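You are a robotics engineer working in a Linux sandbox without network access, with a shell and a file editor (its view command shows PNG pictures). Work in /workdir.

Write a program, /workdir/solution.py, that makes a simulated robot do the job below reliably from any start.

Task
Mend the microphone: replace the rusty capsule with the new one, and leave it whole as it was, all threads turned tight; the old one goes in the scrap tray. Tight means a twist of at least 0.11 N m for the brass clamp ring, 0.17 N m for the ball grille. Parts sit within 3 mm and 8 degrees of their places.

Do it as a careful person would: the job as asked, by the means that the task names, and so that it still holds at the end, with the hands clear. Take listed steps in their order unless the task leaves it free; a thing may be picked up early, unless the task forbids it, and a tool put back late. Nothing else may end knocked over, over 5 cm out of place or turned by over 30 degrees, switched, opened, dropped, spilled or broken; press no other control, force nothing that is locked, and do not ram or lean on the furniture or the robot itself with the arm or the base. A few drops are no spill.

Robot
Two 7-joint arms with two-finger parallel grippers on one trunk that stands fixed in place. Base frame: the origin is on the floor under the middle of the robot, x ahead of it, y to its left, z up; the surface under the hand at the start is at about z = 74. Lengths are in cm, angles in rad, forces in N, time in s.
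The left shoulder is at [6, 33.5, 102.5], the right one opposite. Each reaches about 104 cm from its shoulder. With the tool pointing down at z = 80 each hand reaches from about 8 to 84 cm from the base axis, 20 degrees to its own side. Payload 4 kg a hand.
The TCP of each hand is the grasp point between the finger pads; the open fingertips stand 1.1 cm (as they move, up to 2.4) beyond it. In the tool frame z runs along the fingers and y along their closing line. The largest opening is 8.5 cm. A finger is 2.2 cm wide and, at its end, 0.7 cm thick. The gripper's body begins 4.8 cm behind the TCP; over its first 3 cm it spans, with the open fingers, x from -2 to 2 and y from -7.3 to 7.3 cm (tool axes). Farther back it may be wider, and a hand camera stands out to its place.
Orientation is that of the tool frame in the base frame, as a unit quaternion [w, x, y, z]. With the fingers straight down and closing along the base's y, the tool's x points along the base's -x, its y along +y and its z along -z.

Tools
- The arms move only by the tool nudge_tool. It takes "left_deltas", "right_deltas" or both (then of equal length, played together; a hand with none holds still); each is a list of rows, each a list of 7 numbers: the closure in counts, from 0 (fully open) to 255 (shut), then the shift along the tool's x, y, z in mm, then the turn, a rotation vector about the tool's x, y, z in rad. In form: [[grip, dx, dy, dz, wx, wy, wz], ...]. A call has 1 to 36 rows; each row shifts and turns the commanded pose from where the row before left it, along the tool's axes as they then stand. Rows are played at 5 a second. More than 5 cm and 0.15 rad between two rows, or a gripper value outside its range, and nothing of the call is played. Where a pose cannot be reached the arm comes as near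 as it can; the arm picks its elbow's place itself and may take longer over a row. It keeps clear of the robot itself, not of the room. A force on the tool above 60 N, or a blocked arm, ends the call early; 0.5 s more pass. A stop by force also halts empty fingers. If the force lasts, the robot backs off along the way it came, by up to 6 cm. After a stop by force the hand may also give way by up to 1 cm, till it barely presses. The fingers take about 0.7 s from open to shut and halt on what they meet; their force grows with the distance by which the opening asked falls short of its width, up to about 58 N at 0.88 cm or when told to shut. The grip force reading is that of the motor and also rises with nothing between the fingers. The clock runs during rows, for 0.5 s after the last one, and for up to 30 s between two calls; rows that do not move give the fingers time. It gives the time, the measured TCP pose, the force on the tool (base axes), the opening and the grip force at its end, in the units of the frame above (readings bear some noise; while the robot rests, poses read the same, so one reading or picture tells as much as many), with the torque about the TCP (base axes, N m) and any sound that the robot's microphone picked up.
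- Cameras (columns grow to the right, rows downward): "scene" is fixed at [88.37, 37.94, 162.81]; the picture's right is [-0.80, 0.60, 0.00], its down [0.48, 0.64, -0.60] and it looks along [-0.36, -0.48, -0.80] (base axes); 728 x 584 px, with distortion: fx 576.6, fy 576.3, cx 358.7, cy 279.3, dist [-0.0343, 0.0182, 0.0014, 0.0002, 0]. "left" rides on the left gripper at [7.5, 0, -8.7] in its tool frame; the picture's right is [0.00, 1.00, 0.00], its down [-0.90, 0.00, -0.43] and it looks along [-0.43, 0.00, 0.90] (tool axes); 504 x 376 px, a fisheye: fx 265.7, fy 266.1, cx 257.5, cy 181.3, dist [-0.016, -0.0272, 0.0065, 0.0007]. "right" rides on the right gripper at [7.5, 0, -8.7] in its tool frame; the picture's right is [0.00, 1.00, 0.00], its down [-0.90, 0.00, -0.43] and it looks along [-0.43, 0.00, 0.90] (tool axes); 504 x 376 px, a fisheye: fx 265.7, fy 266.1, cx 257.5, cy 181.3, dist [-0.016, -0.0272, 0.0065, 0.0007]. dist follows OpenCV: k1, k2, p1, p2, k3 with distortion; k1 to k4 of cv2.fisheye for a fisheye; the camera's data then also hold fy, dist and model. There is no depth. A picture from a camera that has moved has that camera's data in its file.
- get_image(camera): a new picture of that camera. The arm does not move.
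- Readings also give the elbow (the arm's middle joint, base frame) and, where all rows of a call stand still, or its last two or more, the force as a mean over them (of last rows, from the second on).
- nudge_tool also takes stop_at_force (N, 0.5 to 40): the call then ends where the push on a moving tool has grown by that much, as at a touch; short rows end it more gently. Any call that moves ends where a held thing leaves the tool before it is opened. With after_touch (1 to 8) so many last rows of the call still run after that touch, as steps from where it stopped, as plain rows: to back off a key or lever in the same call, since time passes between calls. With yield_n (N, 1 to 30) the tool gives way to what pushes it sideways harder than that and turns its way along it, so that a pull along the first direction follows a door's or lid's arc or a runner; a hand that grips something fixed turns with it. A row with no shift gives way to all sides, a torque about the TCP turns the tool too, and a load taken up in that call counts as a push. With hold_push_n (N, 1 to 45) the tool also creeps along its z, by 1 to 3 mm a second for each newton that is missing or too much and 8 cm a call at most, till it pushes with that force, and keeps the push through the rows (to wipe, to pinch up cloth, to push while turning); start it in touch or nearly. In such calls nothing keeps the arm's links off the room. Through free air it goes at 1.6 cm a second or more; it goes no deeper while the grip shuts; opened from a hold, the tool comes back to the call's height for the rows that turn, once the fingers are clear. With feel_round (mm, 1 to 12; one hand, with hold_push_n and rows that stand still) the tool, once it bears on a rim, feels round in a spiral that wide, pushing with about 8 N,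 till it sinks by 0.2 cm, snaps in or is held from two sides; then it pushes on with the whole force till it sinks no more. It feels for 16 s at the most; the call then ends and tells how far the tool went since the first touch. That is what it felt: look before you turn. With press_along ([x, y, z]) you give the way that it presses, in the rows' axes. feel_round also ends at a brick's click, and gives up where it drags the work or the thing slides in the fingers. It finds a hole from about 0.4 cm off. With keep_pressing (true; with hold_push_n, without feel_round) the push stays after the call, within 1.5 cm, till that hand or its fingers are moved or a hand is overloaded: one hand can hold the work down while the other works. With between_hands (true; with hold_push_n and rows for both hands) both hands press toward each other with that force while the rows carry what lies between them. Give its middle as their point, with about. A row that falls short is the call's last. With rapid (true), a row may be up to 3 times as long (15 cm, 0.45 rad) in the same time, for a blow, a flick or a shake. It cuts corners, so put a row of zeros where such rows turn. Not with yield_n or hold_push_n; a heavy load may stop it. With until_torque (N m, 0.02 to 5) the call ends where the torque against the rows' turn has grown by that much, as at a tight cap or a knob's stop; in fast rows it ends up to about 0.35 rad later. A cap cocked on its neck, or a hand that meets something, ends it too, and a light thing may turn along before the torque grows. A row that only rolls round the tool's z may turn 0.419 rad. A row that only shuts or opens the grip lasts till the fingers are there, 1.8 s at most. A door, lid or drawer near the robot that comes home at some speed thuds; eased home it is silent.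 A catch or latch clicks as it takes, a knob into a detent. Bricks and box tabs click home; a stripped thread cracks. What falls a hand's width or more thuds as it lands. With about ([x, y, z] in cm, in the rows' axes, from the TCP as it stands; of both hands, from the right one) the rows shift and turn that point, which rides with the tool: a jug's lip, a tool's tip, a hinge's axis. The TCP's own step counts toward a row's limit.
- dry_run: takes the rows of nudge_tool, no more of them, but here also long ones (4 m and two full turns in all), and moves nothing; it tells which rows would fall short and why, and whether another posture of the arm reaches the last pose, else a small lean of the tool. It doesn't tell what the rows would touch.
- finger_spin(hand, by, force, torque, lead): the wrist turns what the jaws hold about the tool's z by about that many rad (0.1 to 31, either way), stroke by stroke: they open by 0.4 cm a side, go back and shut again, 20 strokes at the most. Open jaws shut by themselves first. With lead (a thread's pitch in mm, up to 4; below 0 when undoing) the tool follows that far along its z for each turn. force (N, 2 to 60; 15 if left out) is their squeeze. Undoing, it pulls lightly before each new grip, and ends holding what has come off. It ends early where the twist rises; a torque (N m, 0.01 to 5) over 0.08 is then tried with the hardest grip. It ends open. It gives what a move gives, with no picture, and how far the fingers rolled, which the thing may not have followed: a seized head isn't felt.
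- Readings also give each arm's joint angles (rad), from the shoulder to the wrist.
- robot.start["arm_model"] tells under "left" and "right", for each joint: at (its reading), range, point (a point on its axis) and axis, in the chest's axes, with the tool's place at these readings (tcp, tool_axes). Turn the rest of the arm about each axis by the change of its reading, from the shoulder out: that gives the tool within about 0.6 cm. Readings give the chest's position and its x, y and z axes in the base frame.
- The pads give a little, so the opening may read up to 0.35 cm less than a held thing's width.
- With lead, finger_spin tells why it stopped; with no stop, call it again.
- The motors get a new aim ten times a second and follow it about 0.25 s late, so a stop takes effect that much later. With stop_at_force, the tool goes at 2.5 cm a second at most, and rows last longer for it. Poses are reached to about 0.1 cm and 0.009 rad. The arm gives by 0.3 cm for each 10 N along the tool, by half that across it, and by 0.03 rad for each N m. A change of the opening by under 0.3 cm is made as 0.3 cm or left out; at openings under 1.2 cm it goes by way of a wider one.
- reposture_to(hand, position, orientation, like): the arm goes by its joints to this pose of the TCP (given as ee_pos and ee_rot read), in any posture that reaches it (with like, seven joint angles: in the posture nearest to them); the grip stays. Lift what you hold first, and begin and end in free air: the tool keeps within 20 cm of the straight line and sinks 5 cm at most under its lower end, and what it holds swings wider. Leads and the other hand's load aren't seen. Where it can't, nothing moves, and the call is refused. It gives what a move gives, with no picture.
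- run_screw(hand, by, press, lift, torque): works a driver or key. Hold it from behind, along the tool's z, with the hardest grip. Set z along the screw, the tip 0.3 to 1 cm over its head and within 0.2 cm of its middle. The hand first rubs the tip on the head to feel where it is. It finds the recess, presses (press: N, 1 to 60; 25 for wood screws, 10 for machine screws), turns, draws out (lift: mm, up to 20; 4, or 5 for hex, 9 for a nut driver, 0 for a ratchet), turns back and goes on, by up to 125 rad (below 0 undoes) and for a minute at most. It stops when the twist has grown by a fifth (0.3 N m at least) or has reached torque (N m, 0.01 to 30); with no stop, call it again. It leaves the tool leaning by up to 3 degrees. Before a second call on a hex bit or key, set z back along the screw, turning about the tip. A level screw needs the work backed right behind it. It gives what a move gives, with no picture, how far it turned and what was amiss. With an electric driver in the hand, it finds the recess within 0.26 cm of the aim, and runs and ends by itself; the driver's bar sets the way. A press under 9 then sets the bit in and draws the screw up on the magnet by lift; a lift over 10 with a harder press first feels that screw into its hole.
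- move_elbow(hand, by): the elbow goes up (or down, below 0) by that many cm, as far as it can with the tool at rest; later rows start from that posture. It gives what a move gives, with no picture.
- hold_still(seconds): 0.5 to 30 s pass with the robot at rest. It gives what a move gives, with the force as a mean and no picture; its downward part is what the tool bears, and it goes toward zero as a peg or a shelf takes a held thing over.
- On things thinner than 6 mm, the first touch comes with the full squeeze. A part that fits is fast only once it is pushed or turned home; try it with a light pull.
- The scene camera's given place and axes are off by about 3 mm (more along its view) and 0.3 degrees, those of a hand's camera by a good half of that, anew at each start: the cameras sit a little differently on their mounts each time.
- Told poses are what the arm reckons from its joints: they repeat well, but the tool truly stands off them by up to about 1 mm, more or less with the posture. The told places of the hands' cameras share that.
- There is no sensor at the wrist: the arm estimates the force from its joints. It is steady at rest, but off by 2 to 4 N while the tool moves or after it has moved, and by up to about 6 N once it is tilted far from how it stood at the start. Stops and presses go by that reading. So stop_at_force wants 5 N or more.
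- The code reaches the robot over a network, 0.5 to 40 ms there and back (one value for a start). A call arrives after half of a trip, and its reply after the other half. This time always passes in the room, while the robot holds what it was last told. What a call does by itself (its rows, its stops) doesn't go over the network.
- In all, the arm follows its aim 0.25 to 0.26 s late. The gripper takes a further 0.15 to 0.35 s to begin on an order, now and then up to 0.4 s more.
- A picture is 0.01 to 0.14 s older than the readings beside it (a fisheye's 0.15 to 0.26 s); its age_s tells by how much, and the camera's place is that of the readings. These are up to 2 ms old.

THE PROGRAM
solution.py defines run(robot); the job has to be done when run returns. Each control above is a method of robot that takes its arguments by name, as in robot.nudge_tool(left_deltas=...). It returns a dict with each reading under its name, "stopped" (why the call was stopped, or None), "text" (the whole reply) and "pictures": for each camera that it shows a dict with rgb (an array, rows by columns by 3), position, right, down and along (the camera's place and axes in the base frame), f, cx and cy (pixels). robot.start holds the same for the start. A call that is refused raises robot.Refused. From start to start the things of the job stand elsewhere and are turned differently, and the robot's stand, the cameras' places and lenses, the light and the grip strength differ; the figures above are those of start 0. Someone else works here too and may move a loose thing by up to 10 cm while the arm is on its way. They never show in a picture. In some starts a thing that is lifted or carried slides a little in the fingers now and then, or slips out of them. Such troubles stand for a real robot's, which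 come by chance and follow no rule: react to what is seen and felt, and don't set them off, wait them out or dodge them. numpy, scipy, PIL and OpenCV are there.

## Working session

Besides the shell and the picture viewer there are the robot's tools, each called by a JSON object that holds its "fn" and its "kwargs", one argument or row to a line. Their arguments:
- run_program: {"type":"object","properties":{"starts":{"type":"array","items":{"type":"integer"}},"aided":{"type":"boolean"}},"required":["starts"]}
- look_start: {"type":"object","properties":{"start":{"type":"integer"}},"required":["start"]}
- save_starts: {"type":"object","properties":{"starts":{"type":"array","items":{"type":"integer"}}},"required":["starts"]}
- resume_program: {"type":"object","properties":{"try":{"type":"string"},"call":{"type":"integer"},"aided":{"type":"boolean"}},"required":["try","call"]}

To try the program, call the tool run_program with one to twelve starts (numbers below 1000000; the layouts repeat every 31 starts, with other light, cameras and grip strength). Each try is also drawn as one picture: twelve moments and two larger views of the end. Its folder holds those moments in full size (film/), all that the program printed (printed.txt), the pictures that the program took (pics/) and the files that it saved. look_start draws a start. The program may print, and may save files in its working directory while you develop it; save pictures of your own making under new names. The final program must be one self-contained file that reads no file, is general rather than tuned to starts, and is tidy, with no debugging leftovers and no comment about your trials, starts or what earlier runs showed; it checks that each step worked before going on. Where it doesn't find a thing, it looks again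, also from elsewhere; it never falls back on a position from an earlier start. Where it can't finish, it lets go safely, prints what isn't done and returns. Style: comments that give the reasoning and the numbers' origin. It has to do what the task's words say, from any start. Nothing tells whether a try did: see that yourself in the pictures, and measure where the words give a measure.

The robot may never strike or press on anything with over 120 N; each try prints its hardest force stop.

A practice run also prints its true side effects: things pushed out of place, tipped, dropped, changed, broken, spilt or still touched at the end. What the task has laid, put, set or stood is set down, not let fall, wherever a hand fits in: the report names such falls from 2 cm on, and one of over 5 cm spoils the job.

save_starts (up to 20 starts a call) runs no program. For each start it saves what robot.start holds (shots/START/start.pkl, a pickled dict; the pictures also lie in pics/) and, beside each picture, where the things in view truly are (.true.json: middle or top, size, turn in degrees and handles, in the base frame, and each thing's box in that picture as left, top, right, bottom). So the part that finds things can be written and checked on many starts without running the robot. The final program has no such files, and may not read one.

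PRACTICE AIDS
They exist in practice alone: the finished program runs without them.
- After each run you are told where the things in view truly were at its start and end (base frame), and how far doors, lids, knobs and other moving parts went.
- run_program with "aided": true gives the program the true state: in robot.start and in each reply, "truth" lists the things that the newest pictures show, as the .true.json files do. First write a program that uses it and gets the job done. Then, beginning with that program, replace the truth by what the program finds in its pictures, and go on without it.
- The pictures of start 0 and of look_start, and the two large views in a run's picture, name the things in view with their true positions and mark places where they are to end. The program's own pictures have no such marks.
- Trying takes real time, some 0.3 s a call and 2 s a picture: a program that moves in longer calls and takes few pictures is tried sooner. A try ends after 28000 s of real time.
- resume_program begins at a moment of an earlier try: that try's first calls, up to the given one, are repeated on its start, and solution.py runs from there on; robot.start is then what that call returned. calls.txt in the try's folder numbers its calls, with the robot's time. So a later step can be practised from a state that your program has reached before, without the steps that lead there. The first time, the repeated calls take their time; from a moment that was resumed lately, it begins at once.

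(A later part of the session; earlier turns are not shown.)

```bash
cd /workdir; grep -n "let go\|LET GO\|blocked" runs/045_start277/log.txt | cut -c1-150 | head; cat dev/lg.sh; awk '/ball grille was let go/{f=1} f' runs/045_start277/log.txt | cut -c1-330 | head -60
```

```text
148:PRINT Trouble: the new capsule was let go.
251:PRINT Trouble: the clamp ring was let go.
358:PRINT Trouble: the pop filter was let go.
406:PRINT Trouble: the ball grille was let go.
475:#373 t=697.7 (6) mount:grille/fetch:grille/search/lookouts/release L p=[62.83,10.82,94.64] j7=1.99 f=[2.0,0.8,-13.6] tz=-0.62 w=8.43 ff=0.0 STOP s
476:PRINT Trouble: the left arm stopped in row 12 (left hand): the arm was blocked (hand on the other arm); the commanded pose is now the measured one
482:#379 t=704.8 (6) recover/release L p=[63.76,13.03,98.41] j7=1.83 f=[2.1,0.0,-12.4] tz=-0.5 w=8.43 ff=0.0 STOP stopped in row 15 (left hand): the a
483:PRINT Trouble: the left arm stopped in row 15 (left hand): the arm was blocked (hand on the other arm); the commanded pose is now the measured one
489:#385 t=712.4 (7) recover/release L p=[64.48,15.98,101.46] j7=1.65 f=[1.4,-0.9,-8.5] tz=0.19 w=8.4 ff=0.1 STOP stopped in row 17 (left hand): the a
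490:PRINT Trouble: the left arm stopped in row 17 (left hand): the arm was blocked (hand on the other arm); the commanded pose is now the measured one
#!/bin/bash
# lg.sh run from to : compact log
awk -v a=$2 -v b=$3 '/^#/{n=substr($1,2)+0} n>=a&&n<=b' runs/$1/log.txt | sed -E 's/ Ltz=[-0-9.]+//; s/stopped in row/row/; s/: the force on the tool changed.*//; s/ \(right hand\)//' | cut -c1-${4:-210}
PRINT Trouble: the ball grille was let go.
#323 PIC scene  G[52.8,15.4,76.6]y141t81
#324 PIC right  G[52.7,15.8,76.6]y142t79
#325 PIC left  G[54.5,14.9,76.6]y109t79
#326 t=616.7 (10) recover:grille R p=[59.11,-18.28,97.77] j7=1.06 f=[-0.4,-0.8,-2.7] tz=0.0 w=5.68 ff=0.1 Lz=83.37 Lfz=4.7 Ltz=-0.3 TRUTH G[58.3,14.1,76.6]y-1t79 O[65.5,14.2,76.2]y91t0
#327 t=618.0 (6) recover:grille R p=[59.11,-18.28,97.77] j7=1.06 f=[-0.4,-0.8,-2.7] tz=0.0 w=7.68 ff=0.0 Lz=83.37 Lfz=4.8 Ltz=-0.31
#328 t=618.7 (4) recover:grille/press_handle L p=[64.13,-3.95,83.37] j7=2.48 f=[-1.3,2.7,4.7] tz=-0.31 w=3.2 ff=53.5
#329 t=619.4 (4) recover:grille/travel R p=[59.16,-18.28,95.47] j7=1.05 f=[-0.8,-2.1,-0.7] tz=-0.05 w=7.68 ff=0.1 Lz=83.37 Lfz=4.6 Ltz=-0.28
#330 t=621.6 (10) mount:grille/fetch:grille/search/travel R p=[59.12,-18.19,95.55] j7=-0.34 f=[0.1,-1.3,-1.2] tz=0.05 w=8.47 ff=0.1 Lz=83.37 Lfz=4.9 Ltz=-0.3
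#331 PIC right mount:grille/fetch:grille/search 
     find ball grille none
#332 t=624.5 (9) mount:grille/fetch:grille/search/lookouts/release/press_handle L p=[64.13,-3.96,83.37] j7=2.48 f=[-1.1,3.1,4.7] tz=-0.29 w=3.2 ff=53.7
#333 t=625.8 (3) mount:grille/fetch:grille/search/lookouts/release L p=[64.14,-3.96,83.39] j7=2.48 f=[-1.0,2.7,4.8] tz=-0.27 w=8.53 ff=0.1
#334 t=631.3 (11) mount:grille/fetch:grille/search/lookouts/release L p=[45.03,41.98,114.88] j7=1.76 f=[-0.3,-0.5,2.0] tz=-0.06 w=8.53 ff=0.1
#335 PIC scene mount:grille/fetch:grille/search/lookouts 
     find ball grille [57.93 17.42 76.  ] q=0.46 tilt 80 az -95
#336 t=635.4 (8) mount:grille/fetch:grille/search/travel R p=[57.92,17.35,95.36] j7=-0.80 f=[-2.1,-0.5,-0.2] tz=-0.08 w=8.47 ff=0.1 Lz=114.9 Lfz=1.7 Ltz=-0.12
#337 PIC right mount:grille/fetch:grille/search 
     find ball grille [58.67 16.79 77.38] q=0.40 tilt 105 az -100
#338 t=640.2 (7) mount:grille/fetch:grille/search/posture:grille/travel R p=[58.24,14.06,95.4] j7=-2.30 f=[1.9,-3.2,-2.4] tz=-0.01 w=8.47 ff=0.0 Lz=114.89 Lfz=1.6 Ltz=-0.09
#339 PIC right mount:grille/fetch:grille/search/posture:grille 
#340 t=644.8 (9) mount:grille/fetch:grille/search/posture:grille/travel R p=[58.19,14.04,95.44] j7=0.79 f=[-2.1,-2.2,-0.6] tz=-0.04 w=8.47 ff=0.0 Lz=114.9 Lfz=1.6 Ltz=-0.08
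#341 PIC right mount:grille/fetch:grille/search/posture:grille 
#342 t=648.5 (6) mount:grille/fetch:grille/search/posture:grille/travel R p=[58.23,14.09,83.9] j7=-0.78 f=[0.1,0.1,-2.5] tz=-0.04 w=8.47 ff=0.0 Lz=114.9 Lfz=1.8 Ltz=-0.05
#343 PIC right mount:grille/fetch:grille/search/posture:grille 
     POSTURE ball grille at [58.2 14.1] [58.48 16.79 76.  ] q=0.31 tilt 80 az -96
#344 t=651.5 (5) mount:grille/fetch:grille/pick_lying:grille/travel R p=[58.3,14.13,84.14] j7=-0.87 f=[0.4,-1.2,-0.7] tz=-0.14 w=8.13 ff=0.1 Lz=114.9 Lfz=1.9 Ltz=-0.06
#345 t=655.0 (6) mount:grille/fetch:grille/pick_lying:grille/descend:grille R p=[58.21,14.14,76.62] j7=-0.88 f=[-1.9,-2.4,-0.6] tz=0.01 w=8.13 ff=0.1 Lz=114.9 Lfz=2.2 Ltz=-0.07
#346 t=656.9 (5) mount:grille/fetch:grille/pick_lying:grille/lift:grille/grip:grille R p=[58.2,14.14,76.57] j7=-0.88 f=[-2.0,-2.2,-0.9] tz=0.0 w=5.75 ff=20.6 Lz=114.89 Lfz=2.0 Ltz=-0.07 TRUTH G[58.4,14.1,76.8]y-6t87
#347 t=658.3 (5) mount:grille/fetch:grille/pick_lying:grille/lift:grille R p=[58.25,14.11,79.63] j7=-0.88 f=[1.0,-1.0,-0.1] tz=0.11 w=5.44 ff=0.0 Lz=114.89 Lfz=1.9 Ltz=-0.07 STOP stopped in row 2 (right hand): the held thing left the tool; the commanded pose is now the measured one TRUTH G[52.6,13.0,76.7]y-144t107 O[65.6,14.2,76
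PRINT Trouble: the right arm stopped in row 2 (right hand): the held thing left the tool; the commanded pose is now the measured one.
#348 PIC scene  G[54.8,13.8,76.7]y-96t107
#349 PIC right  G[56.1,14.0,76.6]y-30t106
#350 PIC left  
#351 t=661.3 (4) recover:grille R p=[58.25,14.11,79.62] j7=-0.88 f=[1.1,-1.1,-0.1] tz=0.11 w=5.44 ff=0.4 Lz=114.9 Lfz=1.8 Ltz=-0.07
#352 t=662.4 (2) recover:grille R p=[58.25,14.11,79.62] j7=-0.88 f=[1.0,-1.1,-0.1] tz=0.11 w=7.45 ff=0.1 Lz=114.9 Lfz=1.9 Ltz=-0.07 TRUTH G[58.5,13.7,76.7]y-18t106 O[65.6,14.2,76.2]y92t0
#353 t=664.3 (3) recover:grille/travel R p=[58.22,14.12,95.51] j7=-0.86 f=[-0.3,-1.4,0.4] tz=0.05 w=7.45 ff=0.1 Lz=114.9 Lfz=1.7 Ltz=-0.08
#354 t=669.8 (9) mount:grille/steady/calibrate/travel R p=[64.01,-4.13,94.48] j7=2.48 f=[0.6,-1.6,-0.3] tz=0.08 w=8.53 ff=0.0 Lz=114.9 Lfz=2.1 Ltz=-0.02
#355 PIC right mount:grille/steady/calibrate 
     find stand [63.93 -4.12 74.  ] q=0.68 
     fit calibrate [63.93 -4.12 74.  ] -> [63.93 -4.12 74.02] q=0.68
#356 t=674.3 (7) mount:grille/steady/calibrate/travel R p=[63.86,-4.05,94.56] j7=-0.49 f=[0.8,-1.0,-1.1] tz=-0.01 w=8.53 ff=0.0 Lz=114.9 Lfz=1.2 Ltz=0.02
#357 PIC right mount:grille/steady/calibrate 
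     find stand [64.1  -4.02 74.  ] q=0.74 
     fit calibrate [64.1  -4.02 74.  ] -> [64.1  -4.02 74.  ] q=0.74
     fit see_head [63.93 -4.12 89.  ] -> [63.95 -4.11 89.  ] q=0.74
     fit see_head [64.1  -4.02 89.  ] -> [63.94 -4.08 89.  ] q=0.64
     calibrated axis [63.95 -4.1 ] camera [ 7.59  0.02 -8.93]
#358 t=679.0 (8) mount:grille/steady L p=[63.99,8.19,95.94] j7=2.31 f=[0.0,2.6,4.3] tz=-0.31 w=8.53 ff=0.1
#359 PIC right mount:grille/steady 
     find stand [64.11 -4.04 74.  ] q=0.74 
#360 t=681.5 (4) mount:grille/steady L p=[63.93,1.08,84.9] j7=2.45 f=[0.4,2.1,3.7] tz=-0.42 w=8.53 ff=0.0
#361 PIC right mount:grille/steady 
     find stand [64.11 -4.04 74.  ] q=0.75 
#362 t=684.2 (4) mount:grille/steady L p=[64.02,-3.93,83.39] j7=2.46 f=[-0.3,3.0,4.1] tz=-0.3 w=3.77 ff=0.0
#363 t=686.0 (5) mount:grille/steady L p=[64.04,-3.92,83.41] j7=2.46 f=[-0.1,2.8,6.3] tz=-0.31 w=3.2 ff=53.9 TRUTH F[63.9,-4.1,90.4]y93t1 R[64.0,-4.1,88.3]y-152t1 H[64.0,-4.1,82.0]y90t1
#364 PIC right mount:grille/steady 
     fit see_head [63.95 -4.1  89.  ] -> [63.81 -4.11 89.  ] q=0.47
#365 t=687.1 (2) mount:grille/steady L p=[64.04,-3.92,83.41] j7=2.46 f=[0.0,2.5,6.5] tz=-0.32 w=3.2 ff=53.3
#366 PIC right mount:grille/steady 
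```

```bash
cd /workdir && awk '/ball grille had fallen over/{f=1} f' runs/045_start276/log.txt | cut -c1-300 | head -70
```

```text
PRINT Trouble: the ball grille had fallen over.
#412 PIC scene  
#413 PIC right  
#414 PIC left  
#415 t=773.9 (12) recover R p=[71.59,-19.5,78.31] j7=-0.34 f=[0.2,0.6,1.2] tz=-0.03 w=6.83 ff=0.0 Lz=83.39 Lfz=-1.9 Ltz=0.49
#416 t=775.1 (6) recover R p=[71.6,-19.5,78.31] j7=-0.34 f=[0.1,0.7,1.2] tz=-0.01 w=8.53 ff=0.0 Lz=83.39 Lfz=-1.8 Ltz=0.48
#417 t=775.8 (4) recover/press_handle L p=[64.12,-3.99,83.39] j7=2.48 f=[-2.6,3.3,-1.9] tz=0.48 w=3.16 ff=36.7
#418 t=777.7 (10) recover/travel R p=[71.49,-19.54,95.48] j7=-0.28 f=[0.2,-0.2,0.5] tz=-0.17 w=8.53 ff=0.1 Lz=83.39 Lfz=-1.8 Ltz=0.48
#419 t=778.4 (4) mount:grille/fetch:grille/search/travel R p=[71.49,-19.54,95.47] j7=-0.28 f=[0.3,-0.3,0.6] tz=-0.16 w=8.53 ff=0.0 Lz=83.39 Lfz=-1.7 Ltz=0.47
#420 PIC right mount:grille/fetch:grille/search 
     find ball grille [ 67.59 -19.87  79.45] q=0.54 tilt 155 az 172
#421 t=783.8 (26) mount:grille/fetch:grille/search/posture:grille/travel R p=[66.36,-19.71,84.02] j7=-1.82 f=[0.9,-0.1,1.3] tz=-0.11 w=8.53 ff=0.1 Lz=83.39 Lfz=-1.8 Ltz=0.47
#422 PIC right mount:grille/fetch:grille/search/posture:grille 
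#423 t=789.6 (30) mount:grille/fetch:grille/search/posture:grille/travel R p=[66.38,-19.64,83.98] j7=1.02 f=[-0.5,0.0,1.6] tz=-0.08 w=8.53 ff=0.0 Lz=83.39 Lfz=-1.8 Ltz=0.47
#424 PIC right mount:grille/fetch:grille/search/posture:grille 
#425 t=794.1 (21) mount:grille/fetch:grille/search/posture:grille/travel R p=[66.4,-19.7,84.08] j7=-0.41 f=[-0.7,0.0,-0.5] tz=-0.03 w=8.53 ff=0.3 Lz=83.39 Lfz=-1.5 Ltz=0.48
#426 PIC right mount:grille/fetch:grille/search/posture:grille 
     POSTURE ball grille at [ 66.4 -19.7] [ 67.44 -19.93  79.45] q=0.54 tilt 155 az -177
#427 t=797.5 (17) mount:grille/fetch:grille/pick_lying:grille/travel R p=[66.02,-19.96,84.04] j7=-0.38 f=[-1.0,0.4,0.1] tz=-0.12 w=7.11 ff=0.0 Lz=83.39 Lfz=-1.7 Ltz=0.47 TRUTH R[64.2,-3.9,88.3]y37t1
#428 t=801.0 (20) mount:grille/fetch:grille/pick_lying:grille/descend:grille R p=[66.03,-20.0,76.61] j7=-0.40 f=[-0.3,-0.5,2.2] tz=-0.06 w=7.11 ff=0.0 Lz=83.39 Lfz=-1.7 Ltz=0.46 TRUTH F[64.2,-3.8,90.4]y-169t1 R[64.2,-3.8,88.3]y37t1
#429 t=803.0 (13) mount:grille/fetch:grille/pick_lying:grille/lift:grille/grip:grille R p=[66.04,-19.97,76.62] j7=-0.40 f=[-0.5,-0.6,2.4] tz=-0.06 w=5.13 ff=35.8 Lz=83.39 Lfz=-1.6 Ltz=0.46 TRUTH G[66.7,-19.9,76.8]y121t162
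#430 t=803.9 (6) mount:grille/fetch:grille/pick_lying:grille/lift:grille R p=[66.07,-19.95,79.68] j7=-0.38 f=[-1.7,0.4,-1.0] tz=-0.13 w=5.13 ff=36.3 Lz=83.39 Lfz=-1.6 Ltz=0.45 TRUTH R[64.2,-3.9,88.3]y37t1 G[66.8,-20.0,79.9]y121t162 B[60.5,-21.8,74.9]y75t0
#431 t=806.1 (12) mount:grille/fetch:grille/stand_up:grille/park/travel R p=[60.99,-21.99,97.78] j7=-0.38 f=[0.8,1.2,0.7] tz=-0.1 w=5.13 ff=35.9 Lz=83.39 Lfz=-1.6 Ltz=0.44 TRUTH R[64.2,-3.8,88.3]y37t1 G[61.7,-22.0,98.0]y119t162
#432 PIC right mount:grille/fetch:grille/stand_up:grille/park R[64.2,-3.9,88.3]y37t1 G[61.8,-22.1,98.0]y118t162
#433 t=809.8 (19) mount:grille/fetch:grille/stand_up:grille/park R p=[71.47,-19.51,97.83] j7=-2.12 f=[-0.5,-0.4,-0.2] tz=-0.21 w=5.13 ff=36.2 Lz=83.39 Lfz=-1.6 Ltz=0.45 TRUTH G[71.2,-20.2,98.0]y8t162
#434 t=811.5 (11) mount:grille/fetch:grille/stand_up:grille/park/set_down:grille/touch_down:grille R p=[71.47,-19.5,80.14] j7=-2.12 f=[-0.7,0.9,-0.2] tz=-0.08 w=5.13 ff=36.3 Lz=83.39 Lfz=-1.6 Ltz=0.45 TRUTH G[71.2,-20.2,80.3]y9t162
#435 t=814.6 (20) mount:grille/fetch:grille/stand_up:grille/park/set_down:grille/touch_down:grille R p=[71.55,-19.49,76.64] j7=-2.12 f=[-0.4,1.1,1.2] tz=-0.05 w=5.13 ff=35.8 Lz=83.39 Lfz=-1.5 Ltz=0.44 STOP stopped in row 13 (right hand): the force on the tool changed by as much as was asked; the com
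#436 t=815.7 (8) mount:grille/fetch:grille/stand_up:grille/park/set_down:grille/touch_down:grille R p=[71.55,-19.49,76.64] j7=-2.12 f=[-0.4,0.9,0.9] tz=-0.06 w=6.77 ff=0.0 Lz=83.39 Lfz=-1.5 Ltz=0.47 TRUTH G[71.3,-20.1,76.8]y9t163
#437 t=820.7 (32) mount:grille/fetch:grille/stand_up:grille R p=[71.29,-19.42,83.08] j7=0.94 f=[0.5,1.2,0.5] tz=-0.23 w=7.17 ff=0.1 Lz=83.39 Lfz=-1.7 Ltz=0.44
PRINT Trouble: the right arm fell short.
#438 PIC scene  
#439 PIC right  
#440 PIC left  
#441 t=823.7 (14) recover R p=[71.29,-19.42,83.08] j7=0.94 f=[0.5,1.3,0.4] tz=-0.24 w=7.17 ff=0.0 Lz=83.39 Lfz=-1.6 Ltz=0.42
#442 t=824.8 (7) recover R p=[71.29,-19.42,83.08] j7=0.94 f=[0.4,1.2,0.4] tz=-0.24 w=8.53 ff=0.0 Lz=83.39 Lfz=-1.7 Ltz=0.43
#443 t=825.5 (5) recover/press_handle L p=[64.12,-4.0,83.39] j7=2.48 f=[-2.3,3.6,-1.7] tz=0.43 w=3.16 ff=37.0
#444 t=827.4 (13) recover/travel R p=[71.31,-19.4,95.53] j7=0.87 f=[0.6,-0.4,-0.7] tz=-0.09 w=8.53 ff=0.0 Lz=83.39 Lfz=-1.7 Ltz=0.46
#445 t=829.1 (10) mount:grille/fetch:grille/search/travel R p=[71.53,-19.49,95.5] j7=-0.29 f=[-0.4,-1.6,0.8] tz=-0.13 w=8.53 ff=0.1 Lz=83.39 Lfz=-1.8 Ltz=0.45
#446 PIC right mount:grille/fetch:grille/search 
     find ball grille [ 70.53 -20.49  79.45] q=0.53 tilt 155 az 28
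#447 t=834.0 (26) mount:grille/fetch:grille/search/posture:grille/travel R p=[71.57,-19.95,83.99] j7=-1.83 f=[-0.3,-0.4,0.7] tz=-0.03 w=8.53 ff=0.1 Lz=83.39 Lfz=-1.7 Ltz=0.43
#448 PIC right mount:grille/fetch:grille/search/posture:grille 
#449 t=840.1 (35) mount:grille/fetch:grille/search/posture:grille/travel R p=[71.65,-19.91,84.09] j7=1.15 f=[0.2,0.2,0.6] tz=0.04 w=8.53 ff=0.0 Lz=83.38 Lfz=-1.6 Ltz=0.42
#450 PIC right mount:grille/fetch:grille/search/posture:grille 
#451 t=844.5 (25) mount:grille/fetch:grille/search/posture:grille/travel R p=[71.67,-19.99,84.09] j7=-0.35 f=[-0.6,0.7,0.4] tz=0.01 w=8.53 ff=0.0 Lz=83.38 Lfz=-1.8 Ltz=0.4
#452 PIC right mount:grille/fetch:grille/search/posture:grille 
     POSTURE ball grille at [ 71.6 -19.9] [ 70.62 -20.7   79.45] q=0.58 tilt 155 az 57
#453 t=849.6 (28) mount:grille/fetch:grille/pick_lying:grille/travel R p=[71.31,-19.51,83.94] j7=-2.26 f=[-1.2,0.8,-0.1] tz=-0.05 w=7.11 ff=0.0 Lz=83.38 Lfz=-1.6 Ltz=0.44
#454 t=853.1 (19) mount:grille/fetch:grille/pick_lying:grille/descend:grille R p=[71.38,-19.52,76.58] j7=-2.25 f=[1.1,-1.2,0.2] tz=-0.03 w=7.11 ff=0.0 Lz=83.38 Lfz=-1.7 Ltz=0.45
#455 t=854.4 (6) mount:grille/fetch:grille/pick_lying:grille/lift:grille/grip:grille R p=[71.38,-19.52,76.62] j7=-2.25 f=[0.8,-1.0,0.6] tz=-0.01 w=5.24 ff=29.4 Lz=83.38 Lfz=-1.7 Ltz=0.46 TRUTH G[71.1,-20.0,76.8]y10t163
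#456 t=855.9 (8) mount:grille/fetch:grille/pick_lying:grille/lift:grille R p=[71.44,-19.53,79.61] j7=-2.25 f=[-0.7,1.5,-2.2] tz=-0.1 w=5.2 ff=35.9 Lz=83.38 Lfz=-1.7 Ltz=0.45 TRUTH G[71.1,-19.9,79.8]y10t163
#457 t=860.8 (26) mount:grille/fetch:grille/stand_up:grille/park/travel R p=[61.15,-22.02,97.68] j7=-0.28 f=[1.2,0.1,-1.0] tz=-0.08 w=5.27 ff=36.2 Lz=83.38 Lfz=-1.7 Ltz=0.44 TRUTH G[61.7,-22.0,98.0]y130t163
#458 PIC right mount:grille/fetch:grille/stand_up:grille/park 
#459 t=864.5 (18) mount:grille/fetch:grille/stand_up:grille/park R p=[71.46,-19.49,97.73] j7=-2.08 f=[-1.1,-0.2,-1.3] tz=-0.07 w=5.27 ff=36.6 Lz=83.38 Lfz=-1.6 Ltz=0.45 TRUTH G[71.3,-20.0,98.0]y20t163
#460 t=866.2 (10) mount:grille/fetch:grille/stand_up:grille/park/set_down:grille/touch_down:grille R p=[71.51,-19.46,80.1] j7=-2.03 f=[1.3,-0.6,0.8] tz=-0.1 w=5.27 ff=36.3 Lz=83.38 Lfz=-1.5 Ltz=0.45 TRUTH G[71.3,-20.0,80.4]y20t163
#461 t=869.3 (15) mount:grille/fetch:grille/stand_up:grille/park/set_down:grille/touch_down:grille R p=[71.53,-19.5,76.58] j7=-2.03 f=[0.8,0.2,1.8] tz=-0.04 w=5.27 ff=35.9 Lz=83.38 Lfz=-1.5 Ltz=0.45 STOP stopped in row 13 (right hand): the force on the tool changed by as much as was asked; the comma
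#462 t=870.4 (5) mount:grille/fetch:grille/stand_up:grille/park/set_down:grille/touch_down:grille R p=[71.54,-19.51,76.58] j7=-2.03 f=[0.6,0.1,1.1] tz=-0.14 w=6.8 ff=0.0 Lz=83.38 Lfz=-1.5 Ltz=0.45 TRUTH G[71.6,-20.2,76.8]y19t163
#463 t=875.5 (28) mount:grille/fetch:grille/stand_up:grille R p=[71.32,-19.47,83.0] j7=0.95 f=[0.5,0.8,0.1] tz=-0.24 w=7.21 ff=0.1 Lz=83.38 Lfz=-1.5 Ltz=0.42
PRINT Trouble: the right arm fell short.
#464 PIC scene  
#465 PIC right  
#466 PIC left  
#467 t=878.5 (11) recover R p=[71.33,-19.48,83.02] j7=0.95 f=[0.5,0.7,0.0] tz=-0.23 w=7.21 ff=0.0 Lz=83.38 Lfz=-1.5 Ltz=0.41
#468 t=879.4 (6) recover R p=[71.33,-19.48,83.02] j7=0.95 f=[0.6,0.8,0.1] tz=-0.23 w=8.53 ff=0.1 Lz=83.38 Lfz=-1.6 Ltz=0.43
#469 t=880.1 (3) recover/press_handle L p=[64.12,-4.01,83.38] j7=2.48 f=[-2.4,3.9,-1.5] tz=0.41 w=3.16 ff=36.6
#470 t=882.0 (12) recover/travel R p=[71.27,-19.43,95.6] j7=0.92 f=[0.0,0.7,0.6] tz=-0.29 w=8.53 ff=0.2 Lz=83.38 Lfz=-1.4 Ltz=0.42 TRUTH F[64.2,-3.9,90.4]y-169t0 R[64.2,-3.9,88.3]y37t0 H[64.1,-3.9,82.0]y82t0
#471 t=883.8 (9) mount:grille/fetch:grille/search/travel R p=[71.52,-19.53,95.53] j7=-0.25 f=[-1.1,-0.1,0.2] tz=-0.21 w=8.53 ff=0.0 Lz=83.38 Lfz=-1.6 Ltz=0.39 TRUTH F[64.2,-3.8,90.4]y-169t1 R[64.2,-3.9,88.3]y37t1 H[64.1,-3.9,82.0]y82t1
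#472 PIC right mount:grille/fetch:grille/search F[64.1,-3.9,90.4]y149t1
     find ball grille [ 71.3  -20.99  79.45] q=0.65 tilt 155 az 62
#473 t=888.5 (24) mount:grille/fetch:grille/search/posture:grille/travel R p=[71.88,-19.89,84.11] j7=-1.74 f=[0.2,0.5,-0.1] tz=-0.14 w=8.53 ff=0.0 Lz=83.38 Lfz=-1.8 Ltz=0.38 TRUTH F[64.1,-3.8,90.4]y148t0 R[64.2,-3.9,88.3]y37t0 H[64.1,-3.9,82.0]y82t0
```

```bash
cd /workdir && grep -n "still fast" runs/045_start278/log.txt; head -60 runs/045_start278/log.txt | cut -c1-300 | tail -42
```

```text
45:PRINT Trouble: the ball grille is still fast.
#7 PIC right remove:grille/take_off:grille/steady/calibrate 
     find stand [59.26 -8.71 74.  ] q=0.75 
     fit calibrate [59.26 -8.71 74.  ] -> [59.26 -8.71 73.83] q=0.73
     fit see_head [58.89 -9.14 86.8 ] -> [59.01 -9.08 86.8 ] q=0.47
     fit see_head [59.26 -8.71 86.8 ] -> [59.11 -8.91 86.8 ] q=0.52
     calibrated axis [59.06 -8.99] camera [ 7.45  0.08 -8.85]
#8 t=21.9 (9) remove:grille/take_off:grille/steady L p=[59.12,3.06,96.0] j7=2.50 f=[-0.6,1.3,0.3] tz=-0.09 w=8.53 ff=0.1
#9 PIC right remove:grille/take_off:grille/steady 
     find stand [59.21 -8.78 74.  ] q=0.76 
#10 t=23.7 (4) remove:grille/take_off:grille/steady L p=[59.23,-3.96,84.77] j7=2.66 f=[-1.3,1.7,0.5] tz=0.24 w=8.53 ff=0.0
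#11 PIC right remove:grille/take_off:grille/steady 
     find stand [59.19 -8.77 74.  ] q=0.76 
#12 t=26.7 (6) remove:grille/take_off:grille/steady L p=[59.14,-8.92,83.28] j7=2.68 f=[-1.7,1.4,1.2] tz=0.18 w=3.77 ff=0.0
#13 t=27.9 (5) remove:grille/take_off:grille/steady L p=[59.13,-8.92,83.3] j7=2.68 f=[-2.8,1.6,1.7] tz=0.23 w=3.17 ff=47.7 TRUTH G[59.2,-9.0,89.7]y90t1 H[59.1,-9.0,82.0]y90t1
#14 PIC right remove:grille/take_off:grille/steady 
     fit see_head [59.06 -8.99 86.8 ] -> [59.22 -8.98 86.8 ] q=0.56
#15 t=29.0 (4) remove:grille/take_off:grille/steady L p=[59.06,-8.92,83.31] j7=2.69 f=[-0.1,1.0,0.9] tz=0.19 w=3.17 ff=47.8 TRUTH G[59.1,-9.0,89.7]y90t0 H[59.0,-9.0,82.0]y90t0
#16 PIC right remove:grille/take_off:grille/steady 
     fit see_head [59.06 -8.99 86.8 ] -> [59.12 -8.99 86.8 ] q=0.51
#17 t=30.1 (4) remove:grille/take_off:grille/unscrew:grille/press_handle L p=[59.04,-8.97,83.31] j7=2.69 f=[-1.1,3.1,6.1] tz=0.21 w=3.17 ff=48.1 TRUTH G[59.0,-9.1,89.7]y90t1 H[59.0,-9.0,82.0]y90t1
#18 t=33.4 (16) remove:grille/take_off:grille/unscrew:grille/straddle:grille/travel R p=[59.14,-8.95,95.53] j7=-2.42 f=[-1.0,0.4,0.2] tz=0.05 w=7.23 ff=0.1 Lz=83.31 Lfz=6.3 Ltz=0.17
#19 t=36.1 (11) remove:grille/take_off:grille/unscrew:grille/straddle:grille/descend:grille R p=[59.12,-9.03,90.04] j7=-2.38 f=[-0.7,-0.4,0.8] tz=0.01 w=7.23 ff=0.1 Lz=83.3 Lfz=6.4 Ltz=0.17
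#20 t=38.0 (9) remove:grille/take_off:grille/unscrew:grille/grip:grille R p=[59.11,-9.01,90.07] j7=-2.38 f=[-0.6,-0.3,0.6] tz=0.02 w=5.2 ff=27.9 Lz=83.3 Lfz=6.5 Ltz=0.18
#21 t=38.8 (5) remove:grille/take_off:grille/unscrew:grille R p=[59.06,-9.1,90.24] j7=-2.38 f=[1.2,-1.2,-10.9] tz=0.02 w=5.2 ff=28.3 Lz=83.44 Lfz=9.0 Ltz=0.1 TRUTH G[59.0,-9.2,89.9]y90t1 H[59.0,-9.1,82.2]y90t1
#22 t=44.5 (40) remove:grille/take_off:grille/unscrew:grille R p=[59.27,-9.05,90.44] j7=2.23 f=[1.1,-0.8,-5.9] tz=0.01 w=5.12 ff=27.4 Lz=83.3 Lfz=7.0 Ltz=0.09 TRUTH G[59.0,-9.0,89.8]y17t0 H[59.0,-9.0,82.0]y91t0
#23 t=46.1 (10) remove:grille/take_off:grille R p=[58.99,-9.27,91.18] j7=2.24 f=[-0.7,0.1,0.6] tz=0.04 w=5.12 ff=28.2 Lz=83.82 Lfz=-1.9 Ltz=0.28 STOP stopped in row 5 (right hand): the force on the tool changed by as much as was asked; the commanded pose now lies on the row's line, as far along as t
PRINT Trouble: the ball grille is still fast.
#24 PIC scene  
#25 PIC right  
#26 PIC left  
#27 t=49.2 (10) recover R p=[59.0,-9.29,91.2] j7=2.24 f=[-0.6,0.1,2.5] tz=0.09 w=5.12 ff=28.0 Lz=83.83 Lfz=-3.4 Ltz=0.2 TRUTH G[58.8,-9.3,90.3]y17t1 H[58.9,-9.2,82.6]y90t1
#28 t=50.6 (5) recover R p=[59.0,-9.29,91.18] j7=2.24 f=[0.1,0.4,0.6] tz=0.06 w=7.12 ff=0.0 Lz=83.87 Lfz=-1.9 Ltz=0.27 TRUTH G[58.7,-9.3,90.4]y17t1 H[58.8,-9.1,82.6]y90t1
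#29 t=51.3 (4) recover/press_handle L p=[58.82,-9.11,83.33] j7=2.71 f=[-1.3,0.9,-2.6] tz=0.34 w=3.17 ff=48.1 TRUTH G[58.8,-9.2,89.8]y17t1 H[58.9,-9.1,82.1]y90t1
#30 t=52.6 (5) recover/travel R p=[58.97,-9.31,95.54] j7=2.25 f=[-0.6,-0.2,-1.0] tz=0.09 w=7.12 ff=0.1 Lz=83.41 Lfz=-2.9 Ltz=0.42 TRUTH G[58.7,-9.3,89.9]y17t1 H[58.8,-9.1,82.1]y90t1
#31 t=53.4 (3) remove:grille/take_off:grille/unscrew:grille/press_handle L p=[58.86,-9.1,83.28] j7=2.70 f=[-2.1,2.0,3.1] tz=0.47 w=3.17 ff=48.2 TRUTH G[58.8,-9.2,89.8]y17t1 H[58.9,-9.1,82.0]y90t1
#32 t=58.5 (21) remove:grille/take_off:grille/unscrew:grille/straddle:grille/travel R p=[59.1,-9.07,95.48] j7=-2.17 f=[0.2,-1.2,-0.8] tz=0.02 w=7.12 ff=0.2 Lz=83.28 Lfz=3.3 Ltz=0.46
#33 t=61.3 (12) remove:grille/take_off:grille/unscrew:grille/straddle:grille/descend:grille R p=[59.09,-9.02,90.11] j7=-2.12 f=[-0.7,0.0,-0.2] tz=0.01 w=7.12 ff=0.0 Lz=83.28 Lfz=3.6 Ltz=0.47
#34 t=63.2 (8) remove:grille/take_off:grille/unscrew:grille/grip:grille R p=[59.0,-8.95,90.16] j7=-2.12 f=[-3.4,0.9,3.0] tz=0.1 w=5.25 ff=28.6 Lz=83.28 Lfz=3.4 Ltz=0.47 TRUTH G[58.9,-9.2,89.8]y17t1
#35 t=64.0 (4) remove:grille/take_off:grille/unscrew:grille R p=[58.98,-9.02,90.25] j7=-2.13 f=[-1.8,0.9,-8.9] tz=0.04 w=5.25 ff=28.2 Lz=83.35 Lfz=5.3 Ltz=0.41 TRUTH G[58.8,-9.3,89.9]y17t1 H[58.9,-9.1,82.1]y90t1 S[58.9,-9.1,76.8]y90t0
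#36 t=69.5 (31) remove:grille/take_off:grille/unscrew:grille R p=[59.18,-9.07,90.31] j7=2.25 f=[1.5,-0.9,-8.3] tz=-0.08 w=5.25 ff=28.7 Lz=83.3 Lfz=4.4 Ltz=0.37 TRUTH G[58.9,-9.1,89.9]y-59t0 H[58.9,-9.1,82.0]y90t0
#37 t=75.7 (25) remove:grille/take_off:grille/unscrew:grille R p=[59.14,-9.05,90.09] j7=-2.24 f=[-0.7,-0.8,-0.8] tz=0.03 w=6.45 ff=0.0 Lz=83.26 Lfz=4.0 Ltz=0.32 TRUTH G[58.9,-9.1,89.8]y-59t0
#38 t=77.0 (6) remove:grille/take_off:grille/unscrew:grille/grip:grille R p=[59.07,-8.97,90.13] j7=-2.24 f=[-1.4,0.0,-0.1] tz=0.0 w=5.15 ff=27.9 Lz=83.26 Lfz=3.7 Ltz=0.26 TRUTH G[59.0,-9.1,89.9]y-59t0
```

```bash
cd /workdir && dev/lg.sh 045_start277 366 374 330; for s in 273 278 279 282; do echo "== $s"; awk '/clamp ring was let go/{f=1} f' runs/045_start$s/log.txt | cut -c1-260 | grep -v "^#.* t=" | head -24; done
```

```text
#366 PIC right mount:grille/steady 
     fit see_head [63.95 -4.1  89.  ] -> [63.8  -4.12 89.  ] q=0.49
#367 t=688.2 (3) mount:grille/steady L p=[64.09,-3.91,83.39] j7=2.45 f=[-2.6,3.2,8.0] tz=-0.29 w=3.2 ff=53.5 TRUTH F[64.0,-4.1,90.4]y93t0 R[64.1,-4.1,88.3]y-152t0 H[64.1,-4.1,82.0]y90t0
#368 PIC right mount:grille/steady 
     fit see_head [63.95 -4.1  89.  ] -> [63.92 -4.12 89.  ] q=0.51
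#369 t=690.5 (7) mount:grille/fetch:grille/search/travel R p=[58.17,14.05,95.51] j7=-0.74 f=[0.4,-1.7,-2.2] tz=0.06 w=8.53 ff=0.1 Lz=83.39 Lfz=7.5
#370 PIC right mount:grille/fetch:grille/search 
     find ball grille none
#371 t=693.1 (8) mount:grille/fetch:grille/search/lookouts/release/press_handle L p=[64.1,-3.92,83.39] j7=2.45 f=[-3.1,3.2,6.6] tz=-0.26 w=3.2 ff=53.8
#372 t=695.0 (5) mount:grille/fetch:grille/search/lookouts/release L p=[64.27,-3.87,83.42] j7=2.47 f=[-0.4,3.3,4.2] tz=-0.33 w=8.47 ff=0.0 TRUTH F[64.1,-4.1,90.4]y101t0 R[64.1,-4.1,88.3]y-150t0
#373 t=697.7 (6) mount:grille/fetch:grille/search/lookouts/release L p=[62.83,10.82,94.64] j7=1.99 f=[2.0,0.8,-13.6] tz=-0.62 w=8.43 ff=0.0 STOP row 12 (left hand): the arm was blocked (hand on the other arm); the commanded pose is now the measured one {stops so far: 1}
PRINT Trouble: the left arm row 12 (left hand): the arm was blocked (hand on the other arm); the commanded pose is now the measured one.
#374 PIC scene  
== 273
PRINT Trouble: the clamp ring was let go.
#190 PIC scene  
#191 PIC right  
#192 PIC left  
#202 PIC right mount:ring/fetch:ring/search 
     find clamp ring none
#206 PIC scene mount:ring/fetch:ring/search/lookouts 
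     find clamp ring none
#208 PIC right mount:ring/fetch:ring/search 
     find clamp ring none
#210 PIC right mount:ring/fetch:ring/search 
     find clamp ring none
#212 PIC right mount:ring/fetch:ring/search 
     find clamp ring [56.95 -3.6  74.  ] q=0.60 
#214 PIC right mount:ring/fetch:ring/search/posture:ring 
#216 PIC right mount:ring/fetch:ring/search/posture:ring 
#218 PIC right mount:ring/fetch:ring/search/posture:ring 
     POSTURE clamp ring at [56.9 -3.6] none
#220 PIC right mount:ring/fetch:ring/search 
     find clamp ring none
PRINT Trouble: the clamp ring wasn't found.
#221 PIC scene  
#222 PIC right  
#223 PIC left  
== 278
PRINT Trouble: the clamp ring was let go.
#225 PIC scene  
#226 PIC right  
#227 PIC left  
#233 PIC right mount:ring/fetch:ring/search 
     find clamp ring none
#237 PIC scene mount:ring/fetch:ring/search/lookouts 
     find clamp ring [ 64.07 -31.23  75.35] q=0.62 tilt 180 az 0
#239 PIC right mount:ring/fetch:ring/search 
     find clamp ring none
#241 PIC right mount:ring/fetch:ring/search 
     find clamp ring none
#243 PIC right mount:ring/fetch:ring/search 
     find clamp ring [ 64.73 -31.09  75.35] q=0.55 tilt 180 az 0
#245 PIC right mount:ring/fetch:ring/search/posture:ring 
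#247 PIC right mount:ring/fetch:ring/search/posture:ring 
#249 PIC right mount:ring/fetch:ring/search/posture:ring 
     POSTURE clamp ring at [ 64.7 -31.1] none
#251 PIC right mount:ring/fetch:ring/search 
     find clamp ring none
#253 PIC right mount:ring/fetch:ring/search 
     find clamp ring none
PRINT Trouble: the clamp ring wasn't found.
#254 PIC scene  
== 279
PRINT Trouble: the clamp ring was let go.
#217 PIC scene  R[71.5,-26.0,75.6]y161t90
#218 PIC right  R[74.3,-27.0,75.6]y-19t90
#219 PIC left  R[76.6,-27.7,75.6]y-19t90
#225 PIC right mount:ring/fetch:ring/search 
     find clamp ring none
#229 PIC scene mount:ring/fetch:ring/search/lookouts 
     find clamp ring [ 81.4  -30.38  75.35] q=0.82 tilt 180 az 0
#231 PIC right mount:ring/fetch:ring/search 
     find clamp ring none
#233 PIC right mount:ring/fetch:ring/search 
     find clamp ring none
#235 PIC right mount:ring/fetch:ring/search 
     find clamp ring none
#237 PIC right mount:ring/fetch:ring/search 
     find clamp ring none
#239 PIC right mount:ring/fetch:ring/search 
     find clamp ring none
PRINT Trouble: the clamp ring wasn't found.
#240 PIC scene  
#241 PIC right  
#242 PIC left  
#247 PIC right mount:ring/steady/calibrate 
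     find stand [58.92 -3.99 74.  ] q=0.82 
== 282
PRINT Trouble: the clamp ring was let go.
#340 PIC scene  
#341 PIC right  
#342 PIC left  
#348 PIC right mount:ring/fetch:ring/search 
     find clamp ring none
#352 PIC scene mount:ring/fetch:ring/search/lookouts 
     find clamp ring [ 67.6  -37.54  75.35] q=0.89 tilt 180 az 0
#354 PIC right mount:ring/fetch:ring/search 
     find clamp ring none
#356 PIC right mount:ring/fetch:ring/search 
     find clamp ring none
#358 PIC right mount:ring/fetch:ring/search 
     find clamp ring [ 67.89 -37.45  75.35] q=0.68 tilt 180 az 0
#360 PIC right mount:ring/fetch:ring/search/posture:ring 
#362 PIC right mount:ring/fetch:ring/search/posture:ring 
#364 PIC right mount:ring/fetch:ring/search/posture:ring 
     POSTURE clamp ring at [ 67.9 -37.5] none
#366 PIC right mount:ring/fetch:ring/search 
     find clamp ring none
#368 PIC right mount:ring/fetch:ring/search 
     find clamp ring none
PRINT Trouble: the clamp ring wasn't found.
#369 PIC scene  
```

```bash
cd /workdir && cat dev/show.py; cat dev/fall.py; grep -n "states\|_RESUME" runs/045_start273/states.txt | sed -n 7p | cut -c1-900; python3 dev/show.py RING runs/045_start273/p202.pkl runs/045_start273/p208.pkl runs/045_start273/p212.pkl runs/045_start273/p220.pkl
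```

```text
"""show.py part files... : best fits drawn on the whole pictures"""
exec(open('dev/lie.py').read().split("def one(x)")[0])
TH=[t for t,n in NAMES.items() if sys.argv[1] in n][0]; ims=[]
for f in sys.argv[2:]:
    d=load('runs/'+f); v=d['view']; fit=v.find(TH,True); im=d['pic']['rgb'][:,:,::-1].copy()
    m=v.colours[TH.colour]>0; im[m]=im[m]*0.7+np.array([0,70,70])
    if fit:
        for q in v.lines(TH.shape,fit.place,fit.turn)[1]: cv2.circle(im,tuple(q.round().astype(int).tolist()),1,(255,0,255),-1)
    cv2.putText(im,f+(f' q{fit.quality:.2f}' if fit else ''),(3,14),0,.5,(0,255,255),1)
    ims.append(cv2.resize(im,(504,376)))
sheet(ims,cols=3)
"""find(fallen=True) on all search pictures of a part: error, tilt"""
exec(open('dev/lie.py').read().split("def one(x)")[0])
key=sys.argv[1]; TH=[t for t,n in NAMES.items() if key in n][0]; FALLEN=sys.argv[2]=='1'
def one(f):
    d=pickle.load(open(f,'rb'))
    w=d['where']
    if not('search' in w and TH.name.split()[-1] in w) or (TH in (OLD,NEW) and (('scrap' in w)!=(TH is OLD))): return None
    d=load(f); t=d['T'].get(NAMES[TH]); c0=time.process_time(); fit=d['view'].find(TH,FALLEN); c0=time.process_time()-c0
    s=f"{f[5:]} {'H' if d['hand'] else 'S'} true "+(f"t{t['tilt']:3.0f} {np.round(t['centre'],0)}" if t else 'none')
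    e=None
    if fit:
        c=fit.place+fit.turn[:,2]*TH.height/2; e=length(c[:2]-t['centre'][:2]) if t else 99
        s+=f" -> q{fit.quality:.2f} t{np.degrees(np.arccos(np.clip(fit.turn[2,2],-1,1))):3.0f} e{e:.1f} {np.round(c[:2])}"
    return ('MISS ' if t and not fit else 'FALSE' if fit and e>1.5 else 'ok   ')+s+f' {c0:.0f}s'
for x in pmap(one,files(*sys.argv[3:])):
    if x: print(x)
7:_RESUME = {'call':179,'step':7,'job':{'camera':np.array([7.24114, -0.03999, -8.79473]),'places':{STAND:np.array([59.12856, 5.97527]),BLOCK:np.array([63.57954, -5.95521]),TRAY:np.array([52.23005, 25.56615]),GRILLE:np.array([53.19477, -9.38555]),FILTER:np.array([61.47431, -16.71838]),RING:np.array([52.93104, -23.98258]),OLD:np.array([51.95902, 25.57583])},'stack':[NECK,NEW],'axis':np.array([59.07867, 5.99593]),'held':None,'way_in':[Pose(np.array([59.17648, 26.15938, 110.0]),1.5707963267948966,np.array([-0.7854, 0.0, 0.0]),None),Pose(np.array([59.17648, 18.15938, 96.0]),1.5707963267948966,np.array([-1.5708, 0.0, 0.0]),None),Pose(np.array([59.17648, 11.15938, 84.8]),1.5707963267948966,np.array([-1.5708, 0.0, 0.0]),None)],'hold_z':83.39,'left_offset':np.array([0.05638, 0.1844]),'troubled':False,'upset':{<<run_path>.Thing object at 0x7f6b5d1e2190>}},'strength':28.8,'aims':[Pose(np.array([59.Traceback (most recent call last):
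  File "/workdir/dev/show.py", line 3, in <module>
    TH=[t for t,n in NAMES.items() if sys.argv[1] in n][0]; ims=[]
       ~~~~~~~~~~~~~~~~~~~~~~~~~~~~~~~~~~~~~~~~~~~~~~~~^^^
IndexError: list index out of range
```

View /workdir/v/a.png

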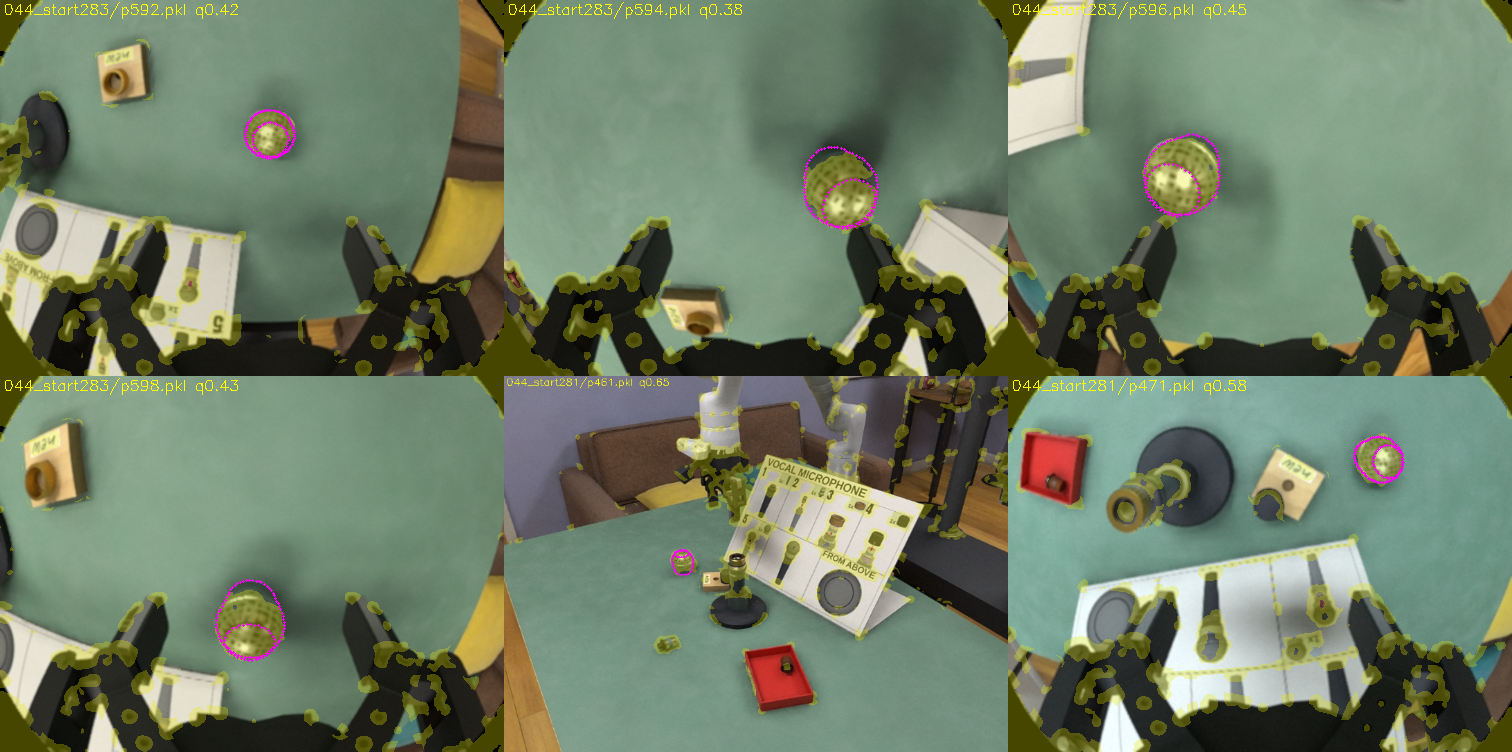

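```bash
cd /workdir && python3 dev/show.py ring 045_start273/p202.pkl 045_start273/p208.pkl 045_start273/p212.pkl 045_start279/p231.pkl 045_start282/p354.pkl 045_start282/p364.pkl
```

```text
(no output)
```

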